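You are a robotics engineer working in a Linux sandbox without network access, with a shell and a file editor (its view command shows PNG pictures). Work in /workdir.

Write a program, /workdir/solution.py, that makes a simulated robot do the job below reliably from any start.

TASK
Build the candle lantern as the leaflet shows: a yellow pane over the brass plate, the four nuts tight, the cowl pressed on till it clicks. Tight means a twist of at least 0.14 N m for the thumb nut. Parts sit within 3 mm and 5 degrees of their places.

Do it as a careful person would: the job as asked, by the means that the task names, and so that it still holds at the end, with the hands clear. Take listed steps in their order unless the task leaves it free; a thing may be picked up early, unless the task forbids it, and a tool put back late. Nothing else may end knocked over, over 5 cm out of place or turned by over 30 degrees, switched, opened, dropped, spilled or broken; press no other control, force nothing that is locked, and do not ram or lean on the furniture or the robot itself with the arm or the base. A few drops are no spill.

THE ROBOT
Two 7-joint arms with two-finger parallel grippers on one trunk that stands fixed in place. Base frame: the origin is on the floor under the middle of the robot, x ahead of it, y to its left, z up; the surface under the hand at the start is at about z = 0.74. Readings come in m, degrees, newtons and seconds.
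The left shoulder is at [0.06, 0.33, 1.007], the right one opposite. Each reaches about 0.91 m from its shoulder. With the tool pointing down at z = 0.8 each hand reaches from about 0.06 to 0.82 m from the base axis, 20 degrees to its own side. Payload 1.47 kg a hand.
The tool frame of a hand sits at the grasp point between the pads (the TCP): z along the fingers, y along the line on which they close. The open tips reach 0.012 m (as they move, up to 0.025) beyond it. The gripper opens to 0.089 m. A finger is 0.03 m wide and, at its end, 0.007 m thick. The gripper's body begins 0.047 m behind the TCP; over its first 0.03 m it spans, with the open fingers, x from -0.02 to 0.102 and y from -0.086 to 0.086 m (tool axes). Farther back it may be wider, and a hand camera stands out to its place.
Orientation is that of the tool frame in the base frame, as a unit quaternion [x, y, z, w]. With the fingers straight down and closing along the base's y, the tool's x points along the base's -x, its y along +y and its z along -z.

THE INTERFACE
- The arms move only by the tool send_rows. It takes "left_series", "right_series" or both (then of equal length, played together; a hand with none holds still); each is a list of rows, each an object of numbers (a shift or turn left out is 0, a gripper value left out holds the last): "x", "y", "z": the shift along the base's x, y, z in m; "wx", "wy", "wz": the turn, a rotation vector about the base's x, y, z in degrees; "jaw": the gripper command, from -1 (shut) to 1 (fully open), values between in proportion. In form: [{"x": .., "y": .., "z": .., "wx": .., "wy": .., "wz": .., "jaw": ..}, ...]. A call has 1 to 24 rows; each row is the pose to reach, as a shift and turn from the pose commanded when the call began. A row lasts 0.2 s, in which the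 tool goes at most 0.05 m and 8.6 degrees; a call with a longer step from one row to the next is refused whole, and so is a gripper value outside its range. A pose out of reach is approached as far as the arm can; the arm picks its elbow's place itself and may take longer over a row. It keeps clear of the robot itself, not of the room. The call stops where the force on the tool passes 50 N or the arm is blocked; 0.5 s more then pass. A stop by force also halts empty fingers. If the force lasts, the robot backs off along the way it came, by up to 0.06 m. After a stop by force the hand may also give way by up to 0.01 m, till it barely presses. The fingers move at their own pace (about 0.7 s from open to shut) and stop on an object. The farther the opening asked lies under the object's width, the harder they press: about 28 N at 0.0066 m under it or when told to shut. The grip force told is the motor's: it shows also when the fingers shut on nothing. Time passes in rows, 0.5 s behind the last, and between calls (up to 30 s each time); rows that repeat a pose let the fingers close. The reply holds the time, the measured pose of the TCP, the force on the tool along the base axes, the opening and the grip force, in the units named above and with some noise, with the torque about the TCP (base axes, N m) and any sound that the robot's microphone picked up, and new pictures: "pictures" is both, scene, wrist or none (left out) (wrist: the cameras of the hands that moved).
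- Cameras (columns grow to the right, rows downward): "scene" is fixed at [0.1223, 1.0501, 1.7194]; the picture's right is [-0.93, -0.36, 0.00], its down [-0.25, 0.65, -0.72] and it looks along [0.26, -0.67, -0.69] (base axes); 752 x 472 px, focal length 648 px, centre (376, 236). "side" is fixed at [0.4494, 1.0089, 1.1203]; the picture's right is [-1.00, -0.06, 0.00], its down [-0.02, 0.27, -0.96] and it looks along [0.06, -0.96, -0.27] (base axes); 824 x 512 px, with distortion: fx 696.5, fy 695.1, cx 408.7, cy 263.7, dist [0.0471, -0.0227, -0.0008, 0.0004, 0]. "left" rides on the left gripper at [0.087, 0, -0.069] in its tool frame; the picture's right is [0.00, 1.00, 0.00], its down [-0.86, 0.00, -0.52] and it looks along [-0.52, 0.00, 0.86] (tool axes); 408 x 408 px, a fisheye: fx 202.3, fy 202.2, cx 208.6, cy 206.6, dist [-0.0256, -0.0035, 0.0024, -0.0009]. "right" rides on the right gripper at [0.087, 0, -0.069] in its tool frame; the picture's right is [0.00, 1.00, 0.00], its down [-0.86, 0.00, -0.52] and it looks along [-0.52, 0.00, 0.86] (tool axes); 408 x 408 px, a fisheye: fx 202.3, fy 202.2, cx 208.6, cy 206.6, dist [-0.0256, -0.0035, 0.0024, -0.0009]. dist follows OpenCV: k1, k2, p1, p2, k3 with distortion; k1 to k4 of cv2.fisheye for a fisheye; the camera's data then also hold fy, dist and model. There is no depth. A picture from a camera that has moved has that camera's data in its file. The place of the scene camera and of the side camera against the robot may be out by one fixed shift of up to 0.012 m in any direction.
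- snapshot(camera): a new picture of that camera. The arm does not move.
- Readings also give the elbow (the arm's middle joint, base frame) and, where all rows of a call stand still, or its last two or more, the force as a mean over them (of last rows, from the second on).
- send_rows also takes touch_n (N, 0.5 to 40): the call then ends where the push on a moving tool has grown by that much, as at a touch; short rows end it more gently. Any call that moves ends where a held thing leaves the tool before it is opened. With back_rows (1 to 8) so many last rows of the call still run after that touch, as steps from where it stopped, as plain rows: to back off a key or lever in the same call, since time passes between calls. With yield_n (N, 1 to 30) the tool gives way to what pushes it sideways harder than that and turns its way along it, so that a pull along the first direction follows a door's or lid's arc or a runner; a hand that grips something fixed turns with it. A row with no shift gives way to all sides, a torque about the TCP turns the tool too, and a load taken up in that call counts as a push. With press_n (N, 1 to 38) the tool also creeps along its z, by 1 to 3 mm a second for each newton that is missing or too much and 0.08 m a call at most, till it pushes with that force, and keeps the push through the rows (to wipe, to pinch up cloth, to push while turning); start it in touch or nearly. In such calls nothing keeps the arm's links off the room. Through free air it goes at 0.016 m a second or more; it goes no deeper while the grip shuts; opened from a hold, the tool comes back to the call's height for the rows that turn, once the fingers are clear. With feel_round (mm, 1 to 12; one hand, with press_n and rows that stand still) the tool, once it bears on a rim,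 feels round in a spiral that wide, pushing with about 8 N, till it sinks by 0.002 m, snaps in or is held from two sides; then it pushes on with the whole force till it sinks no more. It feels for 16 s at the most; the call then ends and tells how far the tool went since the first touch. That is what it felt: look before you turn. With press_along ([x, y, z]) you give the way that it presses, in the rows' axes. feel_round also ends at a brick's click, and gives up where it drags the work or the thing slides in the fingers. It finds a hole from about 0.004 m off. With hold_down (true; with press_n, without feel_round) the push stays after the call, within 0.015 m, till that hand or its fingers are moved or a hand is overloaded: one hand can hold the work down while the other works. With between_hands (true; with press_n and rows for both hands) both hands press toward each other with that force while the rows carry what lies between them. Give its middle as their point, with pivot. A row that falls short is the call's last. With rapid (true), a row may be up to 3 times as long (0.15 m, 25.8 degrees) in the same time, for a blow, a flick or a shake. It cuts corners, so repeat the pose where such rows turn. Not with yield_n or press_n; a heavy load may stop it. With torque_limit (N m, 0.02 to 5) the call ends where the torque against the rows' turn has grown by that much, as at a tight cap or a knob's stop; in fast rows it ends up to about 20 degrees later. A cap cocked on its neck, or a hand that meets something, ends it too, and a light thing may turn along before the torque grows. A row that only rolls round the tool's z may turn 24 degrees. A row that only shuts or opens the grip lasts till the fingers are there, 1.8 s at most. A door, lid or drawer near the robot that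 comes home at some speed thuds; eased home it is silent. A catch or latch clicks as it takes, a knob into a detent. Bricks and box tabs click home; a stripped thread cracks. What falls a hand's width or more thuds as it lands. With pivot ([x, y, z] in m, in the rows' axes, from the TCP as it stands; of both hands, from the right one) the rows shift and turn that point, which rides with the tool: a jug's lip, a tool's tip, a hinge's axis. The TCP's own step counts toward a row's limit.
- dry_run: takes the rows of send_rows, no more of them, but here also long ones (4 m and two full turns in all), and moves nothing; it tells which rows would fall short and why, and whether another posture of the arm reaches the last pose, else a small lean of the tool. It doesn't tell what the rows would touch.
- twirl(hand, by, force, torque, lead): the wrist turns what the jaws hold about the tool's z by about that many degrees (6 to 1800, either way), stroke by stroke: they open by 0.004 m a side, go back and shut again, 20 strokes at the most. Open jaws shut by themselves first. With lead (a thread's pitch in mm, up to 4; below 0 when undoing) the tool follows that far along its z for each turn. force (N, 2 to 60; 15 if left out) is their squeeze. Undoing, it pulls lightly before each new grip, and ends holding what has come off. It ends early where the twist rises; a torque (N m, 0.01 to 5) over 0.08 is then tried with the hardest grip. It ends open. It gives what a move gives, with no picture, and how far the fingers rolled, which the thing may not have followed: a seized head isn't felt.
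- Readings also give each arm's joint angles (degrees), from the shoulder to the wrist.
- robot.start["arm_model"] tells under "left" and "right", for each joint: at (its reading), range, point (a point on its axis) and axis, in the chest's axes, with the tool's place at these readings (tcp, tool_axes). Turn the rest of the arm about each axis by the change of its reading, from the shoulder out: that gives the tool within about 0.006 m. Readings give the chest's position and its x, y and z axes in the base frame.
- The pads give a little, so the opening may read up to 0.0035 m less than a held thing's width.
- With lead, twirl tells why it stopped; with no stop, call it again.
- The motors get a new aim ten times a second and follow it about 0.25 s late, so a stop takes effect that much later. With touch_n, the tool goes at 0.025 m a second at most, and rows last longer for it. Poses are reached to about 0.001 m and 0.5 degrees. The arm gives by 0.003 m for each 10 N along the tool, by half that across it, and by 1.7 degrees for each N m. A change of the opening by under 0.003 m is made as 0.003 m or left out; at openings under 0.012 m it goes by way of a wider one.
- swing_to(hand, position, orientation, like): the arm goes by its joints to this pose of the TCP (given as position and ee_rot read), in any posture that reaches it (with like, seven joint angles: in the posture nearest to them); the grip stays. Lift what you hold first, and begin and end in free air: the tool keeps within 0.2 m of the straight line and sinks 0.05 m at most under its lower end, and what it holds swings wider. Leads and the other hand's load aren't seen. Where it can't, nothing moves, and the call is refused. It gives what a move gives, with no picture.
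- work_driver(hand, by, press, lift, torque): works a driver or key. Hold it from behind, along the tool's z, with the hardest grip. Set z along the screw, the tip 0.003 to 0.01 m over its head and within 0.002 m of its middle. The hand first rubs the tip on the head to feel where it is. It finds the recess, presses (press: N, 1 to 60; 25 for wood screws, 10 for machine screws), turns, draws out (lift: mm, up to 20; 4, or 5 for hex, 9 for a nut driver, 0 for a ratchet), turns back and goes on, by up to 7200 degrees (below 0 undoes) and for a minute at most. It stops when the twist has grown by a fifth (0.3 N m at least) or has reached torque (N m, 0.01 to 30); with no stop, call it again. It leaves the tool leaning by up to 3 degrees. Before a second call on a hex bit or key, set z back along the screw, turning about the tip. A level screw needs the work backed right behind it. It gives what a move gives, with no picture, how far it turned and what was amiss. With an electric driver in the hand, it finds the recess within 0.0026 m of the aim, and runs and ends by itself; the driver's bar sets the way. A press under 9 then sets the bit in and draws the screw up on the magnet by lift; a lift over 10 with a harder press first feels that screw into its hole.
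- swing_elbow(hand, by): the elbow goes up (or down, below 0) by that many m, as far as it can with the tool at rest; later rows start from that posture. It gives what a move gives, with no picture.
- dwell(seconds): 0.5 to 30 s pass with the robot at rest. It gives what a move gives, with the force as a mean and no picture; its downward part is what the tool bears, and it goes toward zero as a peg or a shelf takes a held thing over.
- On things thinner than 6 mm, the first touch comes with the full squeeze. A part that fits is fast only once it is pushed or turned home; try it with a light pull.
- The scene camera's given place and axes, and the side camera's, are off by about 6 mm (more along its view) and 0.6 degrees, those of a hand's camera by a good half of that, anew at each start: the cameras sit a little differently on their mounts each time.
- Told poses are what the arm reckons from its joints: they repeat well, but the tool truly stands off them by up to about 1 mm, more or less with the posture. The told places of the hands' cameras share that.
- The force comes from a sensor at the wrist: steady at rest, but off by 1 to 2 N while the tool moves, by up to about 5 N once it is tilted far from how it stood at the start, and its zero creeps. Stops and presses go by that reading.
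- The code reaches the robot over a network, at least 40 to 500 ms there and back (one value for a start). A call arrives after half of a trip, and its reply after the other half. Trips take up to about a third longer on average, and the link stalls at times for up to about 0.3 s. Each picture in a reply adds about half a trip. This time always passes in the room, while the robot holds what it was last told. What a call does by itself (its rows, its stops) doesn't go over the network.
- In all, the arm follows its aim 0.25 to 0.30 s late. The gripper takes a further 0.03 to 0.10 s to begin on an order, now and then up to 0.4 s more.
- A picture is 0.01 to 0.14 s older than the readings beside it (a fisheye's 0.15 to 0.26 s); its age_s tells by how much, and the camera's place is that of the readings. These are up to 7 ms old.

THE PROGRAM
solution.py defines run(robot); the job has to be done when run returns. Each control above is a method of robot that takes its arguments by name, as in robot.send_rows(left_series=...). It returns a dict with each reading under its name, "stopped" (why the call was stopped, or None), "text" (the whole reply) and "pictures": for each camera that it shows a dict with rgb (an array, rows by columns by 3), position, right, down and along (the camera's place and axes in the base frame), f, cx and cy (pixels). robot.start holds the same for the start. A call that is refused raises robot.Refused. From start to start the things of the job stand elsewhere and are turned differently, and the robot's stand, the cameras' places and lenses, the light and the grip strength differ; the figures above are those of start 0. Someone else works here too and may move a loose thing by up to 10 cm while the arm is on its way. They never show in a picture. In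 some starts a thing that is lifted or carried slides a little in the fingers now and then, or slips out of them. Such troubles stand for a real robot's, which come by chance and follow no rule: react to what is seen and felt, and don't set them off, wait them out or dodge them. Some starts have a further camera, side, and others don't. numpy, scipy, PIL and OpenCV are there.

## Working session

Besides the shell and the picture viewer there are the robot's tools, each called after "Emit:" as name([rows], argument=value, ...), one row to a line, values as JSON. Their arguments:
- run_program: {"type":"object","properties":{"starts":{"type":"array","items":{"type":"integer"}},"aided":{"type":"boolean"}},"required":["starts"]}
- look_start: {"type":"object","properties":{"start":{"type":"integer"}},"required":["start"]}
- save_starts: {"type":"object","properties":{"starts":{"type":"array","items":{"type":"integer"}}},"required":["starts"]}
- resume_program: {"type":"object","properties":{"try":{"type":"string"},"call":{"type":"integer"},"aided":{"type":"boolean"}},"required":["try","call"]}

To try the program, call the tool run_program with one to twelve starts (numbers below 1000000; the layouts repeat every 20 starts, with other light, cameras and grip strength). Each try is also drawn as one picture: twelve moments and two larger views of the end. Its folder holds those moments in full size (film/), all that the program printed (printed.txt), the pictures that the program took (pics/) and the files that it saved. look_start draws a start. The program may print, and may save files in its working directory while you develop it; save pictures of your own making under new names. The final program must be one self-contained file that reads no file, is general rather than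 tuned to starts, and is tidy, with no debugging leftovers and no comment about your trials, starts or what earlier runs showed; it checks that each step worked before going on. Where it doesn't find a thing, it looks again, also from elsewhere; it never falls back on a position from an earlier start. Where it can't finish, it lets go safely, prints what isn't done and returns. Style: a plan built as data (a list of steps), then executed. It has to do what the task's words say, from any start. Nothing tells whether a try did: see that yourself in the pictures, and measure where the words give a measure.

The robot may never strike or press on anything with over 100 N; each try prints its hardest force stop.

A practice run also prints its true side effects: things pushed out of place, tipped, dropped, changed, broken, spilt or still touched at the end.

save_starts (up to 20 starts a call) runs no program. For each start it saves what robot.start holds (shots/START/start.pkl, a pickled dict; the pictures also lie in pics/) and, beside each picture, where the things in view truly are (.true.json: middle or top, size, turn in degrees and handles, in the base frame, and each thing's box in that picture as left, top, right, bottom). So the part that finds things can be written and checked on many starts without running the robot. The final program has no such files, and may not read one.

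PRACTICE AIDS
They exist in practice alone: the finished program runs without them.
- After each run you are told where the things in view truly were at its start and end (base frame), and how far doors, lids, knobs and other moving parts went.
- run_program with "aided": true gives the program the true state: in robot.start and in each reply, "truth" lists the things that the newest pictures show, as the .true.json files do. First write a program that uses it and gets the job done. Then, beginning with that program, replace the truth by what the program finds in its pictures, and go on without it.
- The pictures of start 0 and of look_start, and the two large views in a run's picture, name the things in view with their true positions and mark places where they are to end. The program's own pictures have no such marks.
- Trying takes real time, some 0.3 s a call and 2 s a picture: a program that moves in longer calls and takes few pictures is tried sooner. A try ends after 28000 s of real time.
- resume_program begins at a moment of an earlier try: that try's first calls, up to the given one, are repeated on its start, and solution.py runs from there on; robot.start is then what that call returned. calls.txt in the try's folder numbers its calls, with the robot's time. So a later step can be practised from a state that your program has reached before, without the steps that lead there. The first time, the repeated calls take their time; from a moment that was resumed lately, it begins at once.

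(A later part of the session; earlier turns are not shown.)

```bash
cd /workdir && cat src/c_parts.py src/d_vision.py
```

```text
# ---------------------------------------------------------------------------
# The kit and the gripper
# ---------------------------------------------------------------------------

TABLE_HEIGHT = 0.74
HALF, PLATE_TOP, ROD, ROD_TOP = 62 * MM, 16 * MM, 46 * MM, 123 * MM
POST_LENGTH, PANE_HEIGHT, FRAME_THICKNESS = 90 * MM, 86 * MM, 10 * MM
CORNERS = [(ROD, ROD), (-ROD, ROD), (-ROD, -ROD), (ROD, -ROD)]
FILM = 0.05 * MM


def square(half, x=0.0, y=0.0):
    return rectangle(half, half, x, y)


def base_shape():
    shape = Shape().block(WOOD, square(HALF), 0, PLATE_TOP)
    for x, y in CORNERS:
        shape.drum(BRASS, 2.05 * MM, PLATE_TOP, 111 * MM, x, y, rims=False)
        shape.drum(THREAD, 2.45 * MM, 111 * MM, ROD_TOP - MM, x, y)
    return shape


def post_shape():
    """The grooves are in the faces towards +x and +y."""
    h, w, d = 10 * MM, 2.22 * MM, 6 * MM
    shape = Shape()
    for x0, x1, y0, y1 in [(-h, d, -h, d), (d, h, -h, -w), (d, h, w, h), (-h, -w, d, h), (w, d, d, h)]:
        shape.solid(WOOD, rectangle((x1 - x0) / 2, (y1 - y0) / 2, (x0 + x1) / 2, (y0 + y1) / 2), 0, POST_LENGTH)
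    section = [(h, h), (w, h), (w, d), (-w, d), (-w, h), (-h, h), (-h, -h), (h, -h), (h, -w), (d, -w), (d, w), (h, w)]
    shape.cage(np.array(section), 0, POST_LENGTH)
    return shape.solid(HOLE, polygon(3.1 * MM), -FILM, POST_LENGTH + FILM).ring(3.1 * MM, POST_LENGTH)


def pane_shape(colour):
    chamfer = 3 * MM
    wide, narrow = rectangle(39.4 * MM, 1.4 * MM), rectangle(39.4 * MM - chamfer, 1.4 * MM)
    shape = Shape().block(colour, narrow, 0, chamfer, wide).block(colour, wide, PANE_HEIGHT - chamfer, PANE_HEIGHT, narrow)
    shape.lines += [(np.r_[corner, chamfer], np.r_[corner, PANE_HEIGHT - chamfer]) for corner in wide]
    return shape.solid(colour, wide, chamfer, PANE_HEIGHT - chamfer)


def frame_shape():
    window, shape = 32 * MM, Shape()
    for middle in ((HALF + window) / 2, -(HALF + window) / 2):
        shape.solid(WOOD, rectangle((HALF - window) / 2, HALF, middle, 0), 0, FRAME_THICKNESS)
        shape.solid(WOOD, rectangle(window, (HALF - window) / 2, 0, middle), 0, FRAME_THICKNESS)
    for x, y in CORNERS:
        hole = square(3.35 * MM, x, y)
        shape.solid(HOLE, hole, 0, FRAME_THICKNESS + FILM).outline(hole, FRAME_THICKNESS)
    return shape.cage(square(HALF), 0, FRAME_THICKNESS).cage(square(window), 0, FRAME_THICKNESS)


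def nut_shape():
    shape = Shape().drum(BRASS, 7 * MM, 0, 4 * MM).drum(BRASS, 11 * MM, 4 * MM, 14 * MM)
    return shape.solid(HOLE, polygon(2.5 * MM), -FILM, 14 * MM + FILM).ring(2.5 * MM, 14 * MM)


def hood_shape():
    shape = Shape().block(COPPER, square(30.5 * MM), 0, 6 * MM).block(COPPER, square(35 * MM), 6 * MM, 8.3 * MM)
    shape.block(COPPER, square(35 * MM), 8.3 * MM, 30 * MM, square(13 * MM))
    return shape.drum(COPPER, 11.8 * MM, 30 * MM, 49.3 * MM)


def cowl_shape():
    shape = Shape().drum(BLACK, 15 * MM, 0, 8.3 * MM).drum(BLACK, 17.7 * MM, 8.3 * MM, 18 * MM)
    return shape.solid(BLACK, polygon(17.7 * MM), 18 * MM, 24 * MM, polygon(3 * MM), smooth=True)


def dish_shape():
    shape = Shape().drum(TIN, 23 * MM, 0.7 * MM, 16 * MM)
    return shape.solid(GREY, polygon(20 * MM, sides=32), 3 * MM, 16 * MM + FILM).ring(20 * MM, 16 * MM)


def candle_shape():
    return Shape().drum(WAX, 18.6 * MM, 2.4 * MM, 44.5 * MM)


def tip_reach(gap):
    """How far the fingertips stand beyond the TCP at this opening."""
    return float(np.interp(gap, [0, 0.022, 0.036, 0.049, 0.067, 0.078, 0.089],
                           [0.0247, 0.0253, 0.0246, 0.023, 0.0194, 0.0163, 0.0125]))


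@functools.lru_cache(64)
def gripper_shape(gap):
    """The fingers with their links, the body and the camera, in the tool frame."""
    tip = tip_reach(gap)
    shape = Shape()
    for side in (1, -1):
        def slab(half_x, inner, outer):
            return rectangle(half_x, (outer - inner) / 2, 0, side * ((gap + inner + outer) / 2))

        shape.solid(ROBOT, slab(0.016, 0.0, 0.0075), tip - 0.04, tip)
        shape.solid(ROBOT, slab(0.016, 0.003, 0.012), tip - 0.05, tip - 0.009)
        shape.solid(ROBOT, slab(0.02, 0.004, 0.052 - 0.12 * gap), -0.08, -0.035)
        shape.solid(ROBOT, slab(0.02, 0.004, 0.05), -0.04, tip - 0.038, slab(0.018, 0.004, 0.02))
    shape.solid(ROBOT, rectangle(0.04, 0.05), -0.075, -0.045, rectangle(0.022, 0.05))
    shape.solid(ROBOT, rectangle(0.04, 0.05), -0.25, -0.075)
    shape.solid(ROBOT, rectangle(0.02, 0.018, 0.086), -0.25, -0.05)
    return shape.solid(ROBOT, rectangle(0.075, 0.03), -0.25, -0.09)


def leaflet_shape():
    """The leaflet and the room behind it; its lower edge runs along y, and it leans back towards +x."""
    return Shape().block(PAPER, rectangle(0.12, 0.205, 0.12), 0, 0.26, rectangle(0.05, 0.205, 0.19))


@dataclass(eq=False)
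class Kind:
    """A sort of part: how it is recognised, and how it is gripped from above."""
    name: str
    shape: Shape
    colour: int
    level: float            # the height at which its section tells it best
    period: float           # the turn about the upright after which it is the same again; 0 if it is round
    count: int = 1
    width: float = 0.0      # between the pads
    tips: float = 0.0       # the fingertips' height above its foot
    headings: tuple = tuple(range(0, 360, 15))
    offsets: tuple = (0.0,)
    stand: float = 0.0      # the height of its foot in its rack

    def __post_init__(self):
        self.height = self.shape.corners()[:, 2].max()

    def grips(self, lean=0.0):
        """Poses of the tool in the part's frame."""
        tips = self.tips + 0.015 * abs(math.sin(math.radians(lean)))
        return [pose(yaw=heading) @ downward(0, offset, tips, 0) @ turn([0, lean, 0]) @ pose(z=-tip_reach(self.width))
                for heading in self.headings for offset in self.offsets]


SIDES = (0, 90, 180, 270)
DIAGONAL = ROD * math.sqrt(2)
BASE = Kind("base", base_shape(), WOOD, 10 * MM, 90, 1, 4.5 * MM, 85 * MM, (45, 135, 225, 315), (DIAGONAL, -DIAGONAL))
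DISH = Kind("dish", dish_shape(), GREY, 13 * MM, 0, 1, 46 * MM, 6 * MM)
CANDLE = Kind("candle", candle_shape(), WAX, 30 * MM, 0, 1, 38 * MM, 17 * MM)
POST = Kind("post", post_shape(), WOOD, 70 * MM, 360, 4, 20 * MM, 52 * MM, SIDES, stand=10 * MM)
YELLOW_PANE = Kind("yellow pane", pane_shape(YELLOW), YELLOW, 72 * MM, 180, 2, 3 * MM, 50 * MM, (0, 180), stand=8 * MM)
TEAL_PANE = Kind("teal pane", pane_shape(TEAL), TEAL, 72 * MM, 180, 2, 3 * MM, 50 * MM, (0, 180), stand=8 * MM)
FRAME = Kind("frame", frame_shape(), WOOD, 7 * MM, 90, 1, 30 * MM, 1.5 * MM, SIDES, (47 * MM, -47 * MM))
NUT = Kind("nut", nut_shape(), BRASS, 10 * MM, 0, 4, 22 * MM, 3.5 * MM)
HOOD = Kind("hood", hood_shape(), COPPER, 8 * MM, 90, 1, 24 * MM, 33 * MM)
COWL = Kind("cowl", cowl_shape(), BLACK, 13 * MM, 0, 1, 36 * MM, 5 * MM)
LEAFLET = Kind("leaflet", leaflet_shape(), PAPER, 3 * MM, 180)
POST_RACK = Kind("post rack", Shape().block(PALE, rectangle(102 * MM, 18.5 * MM), 0, 10 * MM), PALE, 0, 180)
PANE_RACK = Kind("pane rack", Shape().block(PALE, rectangle(44.5 * MM, 68 * MM), 0, 20 * MM), PALE, 0, 180)
PANES = (YELLOW_PANE, TEAL_PANE)

# ---------------------------------------------------------------------------
# Pictures of the hand cameras, and fitting shapes to their edges
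# ---------------------------------------------------------------------------

COLOURS = np.array([[205, 165, 115], [100, 68, 50], [165, 125, 30], [205, 200, 190], [185, 45, 40],
                    [190, 100, 55], [50, 52, 55], [200, 150, 22], [45, 115, 120], [35, 22, 12],
                    [185, 160, 110], [205, 175, 70], [150, 146, 140], [225, 222, 215], [40, 38, 36]], float)
TONES = {   # the ranges of hue, saturation and brightness that a material shows
    TABLE: ((27, 38), (0.28, 0.56), (0.42, 1.1)), WOOD: ((10, 28.5), (0.18, 0.85), (0.1, 0.6)),
    BRASS: ((35.5, 66), (0.5, 1.1), (0.35, 2)), YELLOW: ((33, 50), (0.56, 1.1), (0.35, 2)),
    COPPER: ((14, 27), (0.58, 1.1), (0.46, 2)), WAX: ((-15, 13), (0.48, 1.1), (0.25, 2)),
    TEAL: ((55, 200), (0.09, 1.1), (0.2, 0.8)), GREY: ((-90, 270), (-1, 0.27), (0.33, 2)),
    BLACK: ((-90, 270), (-1, 0.36), (-1, 0.36)), PAPER: ((-90, 270), (-1, 0.2), (0.55, 2))}
TONE_BLUR = (3.0, 0.06, 0.06)
TABLE_AREA = ((0.2, -0.52), (0.82, 0.62))
FIELD_OF_VIEW = 63.0
POINT_NOISE, EDGE_NOISE = 0.35, 0.2     # pixels: of each point, and shared by the points of one edge


class Unknown:
    """A pose to be estimated, with what is known about it beforehand."""

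    def __init__(self, value, shift, angle):
        self.value = value.copy()
        self.expect(shift, angle)

    def expect(self, shift, angle, axes=np.eye(4)):
        """Take the present value as the prior, with spreads (m, degrees) along axes given in its own frame."""
        spread = np.r_[np.broadcast_to(shift, 3), np.radians(np.broadcast_to(angle, 3))]
        axes = np.kron(np.eye(2), axes[:3, :3])
        self.prior, self.weight = self.value.copy(), axes @ np.diag(spread ** -2.0) @ axes.T


class Body(Unknown):
    """A shape that rests in the base frame or, if held, in the tool frame."""

    def __init__(self, shape, value, shift, angle, held=False):
        super().__init__(value, shift, angle)
        self.shape, self.held = shape, held
        self.support, self.count = 0.0, 0

    def place(self, view):
        return view.tool @ view.slack.value @ self.value if self.held else self.value


class View:
    """One picture of a hand camera, with the tool's pose and the camera's mount on it."""

    def __init__(self, picture, tool, mount, gap, load=()):
        self.rgb = np.array(picture["rgb"], np.float32)
        self.tool, self.mount, self.gap, self.load, self.tones = tool, mount, gap, list(load), {}
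        self.slack = Unknown(np.eye(4), 0.4 * MM, 0.08)
        self.focal = np.array([picture["f"], picture.get("fy", picture["f"])])
        self.centre = np.array([picture["cx"], picture["cy"]])
        self.angles = np.linspace(0, 1.6, 3201)
        self.radii = self.angles * (1 + sum(k * self.angles ** (2 * i + 2) for i, k in enumerate(picture["dist"])))
        self.rgb *= self.balance()

    def balance(self):
        """The gain for each colour that gives the table its usual colour."""
        pixels = np.mgrid[8:self.rgb.shape[1]:6, 8:self.rgb.shape[0]:6].reshape(2, -1).T
        rays = self.rays(pixels)
        spots = self.eye + rays * ((TABLE_HEIGHT - self.eye[2]) / np.minimum(rays[:, 2], -1e-3))[:, None]
        red, green, blue = (self.rgb[pixels[:, 1], pixels[:, 0]] + 1.0).T
        wood = (self.inside(pixels) & np.all((spots[:, :2] > TABLE_AREA[0]) & (spots[:, :2] < TABLE_AREA[1]), 1)
                & (abs(green / red - 0.8) < 0.11) & (abs(blue / red - 0.54) < 0.2) & (red > 90))
        if wood.sum() < 30:
            return 1.0
        wood &= red >= np.median(red[wood])
        return COLOURS[TABLE] / np.median(np.c_[red, green, blue][wood], 0)

    @property
    def camera(self):
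        return self.tool @ self.slack.value @ self.mount.value

    @property
    def eye(self):
        return self.camera[:3, 3]

    def project(self, points):
        local = apply(inverse(self.camera), points)
        sideways = np.maximum(np.hypot(local[..., 0], local[..., 1]), 1e-9)
        radius = np.interp(np.arctan2(sideways, local[..., 2]), self.angles, self.radii)
        return self.centre + self.focal * local[..., :2] * (radius / sideways)[..., None]

    def rays(self, pixels):
        flat = (pixels - self.centre) / self.focal
        radius = np.maximum(np.linalg.norm(flat, axis=-1, keepdims=True), 1e-9)
        angle = np.interp(radius, self.radii, self.angles)
        return np.concatenate([flat / radius * np.sin(angle), np.cos(angle)], -1) @ self.camera[:3, :3].T

    def inside(self, pixels, margin=5):
        size = np.array(self.rgb.shape[1::-1])
        limit = np.interp(math.radians(FIELD_OF_VIEW), self.angles, self.radii)
        return (np.all((pixels > margin) & (pixels < size - 1 - margin), -1)
                & (np.linalg.norm((pixels - self.centre) / self.focal, axis=-1) < limit))

    def colours(self, pixels, image=None, order=cv2.INTER_CUBIC):
        """The picture's values at pixels, an array of rows by columns by 2."""
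        image = self.rgb if image is None else image
        return cv2.remap(image, np.ascontiguousarray(pixels, np.float32), None, order)

    def tone(self, material):
        """A picture of how well each pixel's colour suits the material, from 0 to 1."""
        if material not in self.tones:
            hsv = cv2.cvtColor(np.maximum(self.rgb, 1.0) / 255, cv2.COLOR_RGB2HSV)
            hsv[..., 0] = wrap(hsv[..., 0] - 90) + 90
            low, high = np.transpose(TONES[material])
            self.tones[material] = np.clip(0.5 + np.minimum(hsv - low, high - hsv) / TONE_BLUR, 0, 1).min(2).astype(np.float32)
        return self.tones[material]

    def clear(self):
        """A picture that is 1 where the camera looks past the gripper and its load."""
        height, width = self.rgb.shape[:2]
        pixels = np.mgrid[1.5:width:4, 1.5:height:4].T
        depth = cast([self.gripper(), *self.load], self.eye, self.rays(pixels.reshape(-1, 2)))[0]
        free = self.inside(pixels) & np.isinf(depth).reshape(pixels.shape[:2])
        return cv2.resize(free.astype(np.float32), (width, height))

    def gripper(self):
        return gripper_shape(self.gap), self.tool @ self.slack.value


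class Edges:
    """The edge points of one body that one view shows, with the step in colour expected there."""

    def __init__(self, view, body, scene):
        self.view, self.body = view, body
        place, eye = body.place(view), view.eye
        step = 2.0 * math.dist(eye, apply(place, body.shape.corners().mean(0))) / view.focal[0]
        self.points, self.directions, labels = body.shape.edge_points(apply(inverse(place), eye), step)
        world, pixels, normals = self.locate()
        distance = np.linalg.norm(world - eye, axis=1)
        seen = view.inside(pixels) & (cast(scene, eye, (world - eye) / distance[:, None])[0] > distance - 1.2 * MM)
        probes = pixels[seen, None] + np.array([-2.2, -0.5, 0.5, 2.2])[:, None] * normals[seen, None]
        _, material, face = cast(scene, eye, view.rays(probes.reshape(-1, 2)))
        material, face = material.reshape(-1, 4), (face + 200 * material).reshape(-1, 4)
        plain = (material[:, 0] == material[:, 1]) & (material[:, 2] == material[:, 3])
        border = material[:, 1] != material[:, 2]
        crease = (face[:, 0] == face[:, 1]) & (face[:, 2] == face[:, 3]) & (face[:, 1] != face[:, 2])
        keep = plain & (border | crease) & (material != ROBOT).all(1)
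        self.points, self.directions = self.points[seen][keep], self.directions[seen][keep]
        self.border = border[keep]
        labels = labels[seen][keep]
        self.weight = 1.0 / (POINT_NOISE ** 2 + EDGE_NOISE ** 2 * np.bincount(labels)[labels])
        self.materials = material[keep, 1:3]

    def locate(self):
        place = self.body.place(self.view)
        world = apply(place, self.points)
        pixels = self.view.project(world)
        along = unit(self.view.project(world + 1e-4 * self.directions @ place[:3, :3].T) - pixels)
        return world, pixels, np.c_[-along[:, 1], along[:, 0]]

    def strengths(self, pixels, normals, offsets):
        """How much the picture looks like the expected edge at these offsets (px) across it."""
        line = pixels[:, None] + offsets[:, None] * normals[:, None]
        rise = self.view.colours(line + 0.6 * normals[:, None]) - self.view.colours(line - 0.6 * normals[:, None])
        size = np.linalg.norm(rise, axis=2)
        before, after = (np.where((material == TABLE)[:, None, None], self.view.colours(line + side * normals[:, None]),
                                  COLOURS[material][:, None]) for material, side in zip(self.materials.T, (-2.0, 2.0)))
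        agreeing = (rise * unit(after - before)).sum(2)
        return np.where(self.border[:, None], 0.7 * np.maximum(agreeing, 0.0) + 0.3 * size, size)

    def measure(self, reach):
        """Look up to reach pixels across each edge point for the edge in the picture."""
        _, pixels, self.normals = self.locate()
        offsets = np.arange(-reach - 0.5, reach + 0.51, 0.5)
        strength = self.strengths(pixels, self.normals, offsets)
        inner = strength[:, 1:-1]
        peaks = (inner >= strength[:, :-2]) & (inner > strength[:, 2:])
        rating = peaks * inner * np.exp(-0.5 * (offsets[1:-1] / reach) ** 2)
        best, rows = rating.argmax(1) + 1, np.arange(len(pixels))
        before, peak, after = (strength[rows, best + i] for i in (-1, 0, 1))
        fine = np.clip(0.5 * (after - before) / np.maximum(2 * peak - before - after, 1e-6), -0.5, 0.5)
        self.found = pixels + (offsets[best] + 0.5 * fine)[:, None] * self.normals
        clarity = np.clip((peak - 5.0) / 25.0, 0.0, 1.0) * (rating.max(1) > 0)
        self.trust = clarity * np.where(self.border, 1.0, 0.3)

    def linearise(self):
        """The misfits (px), and how they change with a step of the body, the tool and the mount."""
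        view = self.view
        world = apply(self.body.place(view), self.points)
        pixels = view.project(world)
        misfit = ((self.found - pixels) * self.normals).sum(1)
        slope = np.stack([((view.project(world + 1e-5 * axis) - pixels) * self.normals).sum(1) * 1e5
                          for axis in np.eye(3)], 1)

        def through(frame):
            local = slope @ frame[:3, :3]
            return np.c_[local, np.cross(apply(inverse(frame), world), local)]

        terms = [(self.body, through(self.body.place(view))), (view.mount, -through(view.camera))]
        if not self.body.held:
            terms.append((view.slack, -through(view.tool @ view.slack.value)))
        return misfit, terms


def edges_of(view, bodies, others=()):
    scene = [(body.shape, body.place(view)) for body in bodies] + list(others) + [view.gripper()]
    return [edges for edges in (Edges(view, body, scene) for body in bodies) if len(edges.points)]


def likeness(view, body, others):
    """The body's edges that the picture shows just where they would be, less those that it does not."""
    edges = Edges(view, body, [(body.shape, body.place(view)), view.gripper(), *others])
    if not len(edges.points):
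        return 0.0
    _, pixels, normals = edges.locate()
    strength = edges.strengths(pixels, normals, np.array([-0.7, 0.0, 0.7])).max(1)
    return float(edges.weight @ (np.clip((strength - 3.0) / 20.0, 0.0, 1.0) - 0.4)) * EDGE_NOISE ** 2


def fit(sights, extra=(), others=(), reaches=(4.0, 2.5, 1.5, 1.0)):
    """Move the bodies of sights, a list of (view, bodies), and the extra unknowns to fit the pictures.

    Returns the covariance of each unknown. Each body is told which share of its edges was found.
    """
    bodies = list(dict.fromkeys(body for _, seen in sights for body in seen))
    unknowns = bodies + list(extra)
    slot = {unknown: slice(6 * i, 6 * i + 6) for i, unknown in enumerate(unknowns)}
    for reach in reaches:
        groups = [edges for view, seen in sights for edges in edges_of(view, seen, others)]
        for edges in groups:
            edges.measure(reach)
        for scale in (0.7 * reach, 0.45 * reach, 0.35 * reach):
            matrix, pull = np.zeros((6 * len(unknowns),) * 2), np.zeros(6 * len(unknowns))
            for unknown, where in slot.items():
                matrix[where, where] = unknown.weight
                pull[where] = -unknown.weight @ offset_from(unknown.prior, unknown.value)
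            for edges in groups:
                misfit, terms = edges.linearise()
                weight = edges.weight * edges.trust / (1 + (misfit / scale) ** 2)
                terms = [(slot[unknown], jacobian) for unknown, jacobian in terms if unknown in slot]
                for where, jacobian in terms:
                    pull[where] += jacobian.T @ (weight * misfit)
                    for where_too, jacobian_too in terms:
                        matrix[where, where_too] += jacobian.T @ (weight[:, None] * jacobian_too)
            step = np.linalg.solve(matrix, pull)
            for unknown, where in slot.items():
                unknown.value = nudged(unknown.value, step[where])
    for body in bodies:
        found = [((np.abs(edges.linearise()[0]) < 0.8) & (edges.trust > 0.15))[edges.border]
                 for edges in groups if edges.body is body]
        found = np.concatenate(found + [np.zeros(0)])
        body.count, body.support = len(found), float(found.sum() / max(len(found), 1))
    covariance = np.linalg.inv(matrix)
    return {unknown: covariance[where, where] for unknown, where in slot.items()}
```

```bash
cd /workdir && cat src/e_finder.py src/f_hand.py
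```

```text
# ---------------------------------------------------------------------------
# Finding parts anywhere on the table
# ---------------------------------------------------------------------------

CELL = 2.5 * MM
SEARCH_AREA = ((0.14, -0.58), (0.92, 0.68))
LEVEL = (0.1, 0.1)
LIKELY, SURE = 0.2, 0.55     # agreement of a fitted part with the pictures


class Part(Body):
    def __init__(self, kind, value):
        super().__init__(kind.shape, value, MM, 1.0)
        self.kind, self.seat, self.grasp, self.rating = kind, None, None, 0.0
        self.cloud = kind.shape.edge_points(np.zeros(3), 4 * MM)[0]

    def rest(self, shift, yaw, sink=0.2 * MM):
        """Expect it where it is thought to rest, within these spreads."""
        self.expect((shift, shift, sink), (*LEVEL, yaw if self.kind.period else 0.01), inverse(self.value))

    @property
    def top(self):
        return apply(self.value, self.shape.corners())[:, 2].max()

    @property
    def middle(self):
        return apply(self.value, (0, 0, self.kind.level))

    def overlaps(self, parts):
        return any(a.shape.distance(apply(inverse(a.value) @ b.value, b.cloud)).min() < -2 * MM
                   or math.dist(a.middle, b.middle) < 15 * MM
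                   for other in parts for a, b in ((self, other), (other, self)))


def scene_of(parts):
    return [(part.shape, part.value) for part in parts]


def evidence(views, material, points):
    """How sure the views are that each of points (rows by columns by 3) lies in a thing of this material."""
    total, weights = 0.0, 1e-3
    for view in views:
        pixels = view.project(points)
        weight = view.colours(pixels, view.clear, cv2.INTER_LINEAR) * (0.3 / np.linalg.norm(points - view.eye, axis=-1)) ** 2
        total += weight * view.colours(pixels, view.tone(material) - 2.0 * view.tone(TABLE), cv2.INTER_LINEAR)
        weights += weight
    return np.clip(total / (weights + 0.05), 0.0, 1.0)


def stencil(shape, place, level):
    """Weights that favour the shape's section at a level, and count against its surroundings."""
    radius = math.ceil(np.hypot(*apply(place, shape.corners())[:, :2].T).max() / CELL) + 5
    cells = np.mgrid[-radius:radius + 1, -radius:radius + 1].reshape(2, -1).T * CELL
    inner = shape.distance(apply(inverse(place), np.c_[cells, np.full(len(cells), level)])).reshape(2 * radius + 1, -1) < MM
    rim = ndimage.binary_dilation(inner, iterations=4) & ~ndimage.binary_dilation(inner)
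    return (inner / inner.sum() - rim / rim.sum()).astype(np.float32)


def candidates(views, kind, attitude, area):
    """Scores and poses, the best first, for a part of this kind that rests as attitude says."""
    (x0, y0), (x1, y1) = area
    level = apply(attitude, (0, 0, kind.level))[2]
    cells = np.moveaxis(np.mgrid[x0:x1:CELL, y0:y1:CELL], 0, -1)
    layer = evidence(views, kind.colour, np.dstack([cells, np.full(cells.shape[:2], level)])).astype(np.float32)
    period = 360 if 1 < tilt_of(attitude) < 179 else 90 if kind is POST else kind.period or 1
    yaws = np.arange(-period / 2, period / 2, min(6.0, 0.3 / np.abs(kind.shape.corners()[:, :2]).max()))
    best, best_yaw = np.zeros_like(layer), np.zeros_like(layer)
    for yaw in yaws:
        score = cv2.filter2D(layer, -1, stencil(kind.shape, pose(yaw=yaw) @ attitude, level), borderType=cv2.BORDER_CONSTANT)
        best, best_yaw = np.maximum(best, score), np.where(score > best, yaw, best_yaw)
    found = []
    while best.max() > 0.12 and len(found) < 40:
        cell = np.unravel_index(best.argmax(), best.shape)
        found.append((float(best[cell]), pose(*cells[cell], 0, best_yaw[cell]) @ attitude))
        best[np.linalg.norm(cells - cells[cell], axis=-1) < 16 * MM] = 0
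    return found


def pixels_over(view, points, counts=(30, 30)):
    """A grid of pixels, so many columns and rows, over the picture of points."""
    lines = [np.linspace(values.min(), values.max(), count) for values, count in zip(view.project(points).T, counts)]
    return np.stack(np.meshgrid(*lines), -1).reshape(-1, 2)


def tones_on(view, part, others, pixels):
    """How well those of pixels that should show the part's colour do so."""
    rays = view.rays(pixels)
    depth, material, _ = cast([(part.shape, part.place(view))], view.eye, rays)
    seen = view.inside(pixels) & (material == part.kind.colour) & (depth < cast([view.gripper(), *others], view.eye, rays)[0])
    return view.colours(pixels[None], view.tone(part.kind.colour), cv2.INTER_LINEAR)[0, seen]


def cover(views, part, others):
    """The share of the pixels where the part should be that have its colour."""
    tones = [tones_on(view, part, others, pixels_over(view, apply(part.place(view), part.shape.corners()))) for view in views]
    return float(np.concatenate([np.zeros(1), *tones]).mean())


def best_views(views, part, count=4):
    """The nearest of the views that show the part's place."""
    showing = [view for view in views if view.colours(view.project(part.middle)[None, None], view.clear)[0, 0] > 0.5]
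    return sorted(showing, key=lambda view: math.dist(view.eye, part.middle))[:count]


def polish(views, part, others, spread=5 * MM):
    """Fit a roughly placed part to the pictures; returns how well it agrees with them, from 0 to 1."""
    views, start, results = best_views(views, part), part.value, []
    for yaw in (0, 30, -30) if part.kind is POST and tilt_of(start) < 1 else (0,):
        part.value = start @ pose(yaw=yaw)
        part.rest(spread, 15)
        fit([(view, [part]) for view in views], (), others, (6.0, 4.0, 2.5, 1.5))
        results.append((part.support, part.value))
    part.support, part.value = max(results, key=lambda result: result[0])
    return part.support * cover(views, part, others)


def recognise(views, kind, known, count, attitudes, area=SEARCH_AREA):
    """Up to count parts of this kind that the views show, apart from the known ones."""
    others, found, doubtful = scene_of(known), [], []
    places = [candidate for attitude in attitudes for candidate in candidates(views, kind, attitude, area)]
    for score, place in sorted(places, key=lambda candidate: -candidate[0]):
        part = Part(kind, place)
        if len(found) < count and len(doubtful) < 8 and not part.overlaps(known + found):
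            part.rating = polish(views, part, others) * min(1.0, score / 0.5)
            (found if part.rating > SURE and not part.overlaps(known + found) else doubtful).append(part)
    for part in sorted(doubtful, key=lambda part: -part.rating):
        if len(found) < count and part.rating > LIKELY and not part.overlaps(known + found):
            found.append(part)
    dbg("recognise", kind.name, *[f"{p.rating:.2f}{'' if p in found else 'x'}" for p in dict.fromkeys(found + doubtful)])
    return found


def marks(views, part, others, patch, normal):
    """How far the middle of a patch stands out from its two flanks, on the sides towards +x, +y, -x and -y.

    The patch has rows of three points on the +x side. Also returns how well each side was seen.
    """
    contrasts, weights = np.zeros((2, 4, len(views)))
    for side, (index, view) in itertools.product(range(4), enumerate(views)):
        face = part.value @ pose(yaw=SIDES[side])
        points = apply(face, patch)
        pixels, rays = view.project(points), (points - view.eye).reshape(-1, 3)
        distance = np.linalg.norm(rays, axis=1)
        seen = cast([view.gripper(), *others], view.eye, unit(rays))[0] > distance
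        seen = (seen.reshape(-1, 3) & view.inside(pixels)).all(1)
        facing = -unit(rays[1]) @ face[:3, :3] @ normal
        if facing > 0.15 and seen.any():
            light = np.log(view.colours(pixels)[seen].sum(2).clip(1))
            contrasts[side, index] = np.median(np.median(np.c_[light[:, 1:2] - light[:, ::2], np.zeros(len(light))], 1))
            weights[side, index] = seen.mean() * facing ** 2 * (0.3 / distance.mean()) ** 4
    return contrasts, weights


def groove_scores(views, post, others):
    """For each quarter turn of the post, how strongly the pictures show its grooves there."""
    flanks = (-5.5 * MM, 0, 5.5 * MM)
    patches = [([[(9.5 * MM, y, z * MM) for y in flanks] for z in range(20, 86, 8)], (1, 0, 0)),
               ([[(7.5 * MM, y, POST_LENGTH) for y in flanks]], UP)]
    contrasts, weights = np.concatenate([marks(views, post, others, *patch) for patch in patches], 2)
    sides = ((np.minimum(np.abs(contrasts), 0.25) - 0.06) * weights).sum(1)
    return sides + np.roll(sides, -1)


def plate_scores(views, base, others):
    """For each side of the base, how strongly the pictures show the brass plate there (below 0: not there)."""
    patch = [[(HALF + MM, (y + flank) * MM, z * MM) for flank in (-32, 0, 32)] for y in (-10, 0, 10) for z in (6, 9)]
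    contrasts, weights = marks(views, base, [*others, (base.shape, base.value)], patch, (1, 0, 0))
    return ((np.clip(contrasts, 0, 0.4) - 0.15) * weights).sum(1)

# ---------------------------------------------------------------------------
# A hand: its moves, its fingers and its camera
# ---------------------------------------------------------------------------

OPEN = 0.089
WRIST_HEIGHT, WRIST_OFFSET = 0.247, 0.076
EASY_REACH, FULL_REACH, NEAR_REACH = 0.625, 0.643, 0.14
ROLL_LIMIT = 155.0
MOUNT = pose(0.0867, 0, -0.069) @ turn([0, -31.14, 0]) @ pose(yaw=90)


def jaw_for(width):
    return min(1.0, 2 * width / OPEN - 1)


class Trouble(Exception):
    """A step did not work; it may be tried again."""


class Dropped(Trouble):
    """The part has left the fingers."""


class Moved(Trouble):
    """A part is not where it was thought to be."""


class OutOfReach(Trouble):
    """The arm falls short of a pose."""


class Hand:
    def __init__(self, robot, name):
        self.robot, self.name = robot, name
        self.side = 1 if name == "left" else -1
        start = robot.start
        self.shoulder = np.add(start["chest position"], start["arm_model"][name]["point"][0])
        self.mount = Unknown(MOUNT, 4 * MM, 0.4)
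        self.held, self.heard = None, ""
        self.read(start)

    def read(self, reply):
        def reading(key):
            return reply[f"{self.name}_{key}"]

        self.tool = compose(Rotation.from_quat(reading("ee_rot")).as_matrix(), reading("position"))
        self.aim = self.tool
        self.gap, self.joints = reading("finger_gap"), reading("joint angles")
        self.force, self.torque = np.array(reading("contact_force")), np.array(reading("wrist_torque"))
        self.reply, self.stopped = reply, reply["stopped"]
        self.heard += str(reply.get("heard", ""))
        if reply.get("heard"): dbg("heard", reply["heard"])

    def look(self):
        picture = self.robot.snapshot(camera=self.name)["pictures"][self.name]
        axes = Rotation.from_matrix(np.c_[picture["right"], picture["down"], picture["along"]]).as_matrix()
        self.tool = compose(axes @ MOUNT[:3, :3].T, self.tool[:3, 3])
        load = [(self.held.shape, self.tool @ self.held.value)] if self.held else []
        return View(picture, self.tool, self.mount, self.gap, load)

    def hanging(self, tool=None):
        """How far the fingertips or what they hold reach below the TCP."""
        up = (self.tool if tool is None else tool)[2, :3]
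        points = gripper_shape(0.02).corners()
        if self.held:
            points = np.vstack([points, apply(self.held.value, self.held.shape.corners())])
        return -(points @ up).min()

    def bearing(self, tool):
        return math.degrees(math.atan2(tool[1, 3] - self.shoulder[1], tool[0, 3] - self.shoulder[0]))

    def roll(self, tool):
        """The last joint's angle from the middle of its range, with the arm in one upright plane."""
        return wrap(yaw_of(tool) - self.bearing(tool) + 180.0)

    def stretch(self, tool):
        """The distance from the shoulder to the wrist."""
        flange = tool[:3, 3] - WRIST_HEIGHT * tool[:3, 2] - self.shoulder
        outward = flange - tool[:3, 2] * (flange @ tool[:3, 2])
        return float(np.linalg.norm(flange - WRIST_OFFSET * unit(outward)))

    def reaches(self, tool, limit=FULL_REACH):
        return NEAR_REACH < self.stretch(tool) < limit and abs(self.roll(tool)) < ROLL_LIMIT

    def send(self, path, jaw=None, **options):
        """One call through the poses of path. Rows count from the commanded pose, so that is kept track of."""
        rows = []
        for goal in path:
            row = dict(zip(("x", "y", "z", "wx", "wy", "wz"), np.concatenate(difference(goal, self.aim)).tolist()))
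            rows.append(row if jaw is None else dict(row, jaw=jaw))
        self.read(self.robot.send_rows(**{self.name + "_series": rows}, **options))
        goal = at_height(path[-1], self.tool[2, 3]) if self.stopped and "touch_n" in options else path[-1]
        shift, rotation = difference(self.tool, goal)
        if "press_n" not in options and np.linalg.norm(shift) < 2 * MM and np.linalg.norm(rotation) < 1.0:
            self.aim = compose(turn(0.15 * rotation)[:3, :3] @ goal[:3, :3], goal[:3, 3] + 0.15 * shift)
        if self.held and (self.gap < 0.5 * self.held.kind.width or re.search("held|slip", self.stopped or "")):
            dbg("DROP", self.held.kind.name, self.stopped, self.gap, self.tool[:3, 3], say(self.reply))
            raise Dropped(f"the {self.held.kind.name} slipped out of the fingers")

    def line(self, start, goal, pace):
        """Poses from start to goal, turning the way that keeps the last joint off its ends."""
        actual = self.side * self.joints[6]
        begin = self.bearing(start) - 180.0 + actual + wrap(self.roll(start) - actual)
        end = self.bearing(goal) - 180.0 + self.roll(goal)
        if abs(wrap(end - begin)) < 3.0:
            end = begin + wrap(end - begin)
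        first, last = (pose(yaw=-yaw) @ compose(tool[:3, :3], 0.0) for yaw, tool in ((begin, start), (end, goal)))
        lean, shift = difference(last, first)[1], goal[:3, 3] - start[:3, 3]
        count = max(1, math.ceil(max(np.linalg.norm(shift) / pace, math.hypot(end - begin, *lean) / 8.0)))
        return [pose(*(start[:3, 3] + share * shift), begin + share * (end - begin)) @ turn(share * lean) @ first
                for share in np.arange(1, count + 1) / count]

    def move(self, goal, pace=0.04, jaw=None):
        """Go straight to goal through free air and come to rest there."""
        for _ in range(5):
            path = self.line(self.aim, goal, pace)
            self.send(path[:21] + path[-1:] * (len(path) <= 21), jaw)
            if self.stopped:
                raise Trouble(f"the {self.name} hand was stopped: {self.stopped}")
            shift, rotation = difference(goal, self.tool)
            if np.linalg.norm(shift) < 2.5 * MM and np.linalg.norm(rotation) < 1.2:
                return
        raise OutOfReach(f"the {self.name} hand does not get to {np.round(goal[:3, 3], 3)}")

    def swing(self, goal):
        """Go to goal by the joints, ending with the elbow up."""
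        posture = [-self.side * self.bearing(goal), 5.0, 0.0, 110.0, 0.0, 65.0, self.side * self.roll(goal)]
        orientation = Rotation.from_matrix(goal[:3, :3]).as_quat().tolist()
        self.read(self.robot.swing_to(hand=self.name, position=goal[:3, 3].tolist(),
                                      orientation=orientation, like=posture))
        if not self.stopped:
            self.aim = goal

    def open(self, width=OPEN):
        self.send([self.aim], jaw=jaw_for(width))

    def shut(self):
        self.send([self.aim] * 2, jaw=-1.0)

    def settle(self, goal, points):
        """Come to rest at goal so that points of the tool frame are well over where they belong.

        Each approach ends with another small error, so it is repeated until the error is small enough.
        """
        for attempt in range(16):
            misses = (apply(self.tool, points) - apply(goal, points))[:, :2]
            if np.linalg.norm(misses, axis=1).max() < (0.25 + 0.025 * attempt) * MM:
                break
            twisted = (np.linalg.norm(misses - misses.mean(0), axis=1).max() > 0.2 * MM
                       or np.linalg.norm(difference(goal, self.tool)[1]) > 0.45)
            centred = goal[:3, 3] + (goal[:3, :3] - self.tool[:3, :3]) @ points.mean(0)
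            aim = goal if twisted else compose(self.aim[:3, :3], centred)
            self.send([shifted(aim, z=0.01) @ pose(yaw=2.0 * twisted), aim, aim])
        dbg("settled", attempt, np.linalg.norm(misses, axis=1).max() * 1000, difference(goal, self.tool)[1])

    def lower(self, legs, touch):
        """Go straight down until a touch; legs lists (height of the TCP to reach, length of a row)."""
        heights = [self.aim[2, 3]]
        for height, pace in legs:
            if height < heights[-1]:
                heights += list(np.linspace(heights[-1], height, math.ceil((heights[-1] - height) / pace) + 1)[1:])
        heights = heights[1:] + heights[-1:]
        for first in range(0, len(heights), 24):
            self.send([at_height(self.aim, height) for height in heights[first:first + 24]], touch_n=touch)
            if self.stopped:
                return
```

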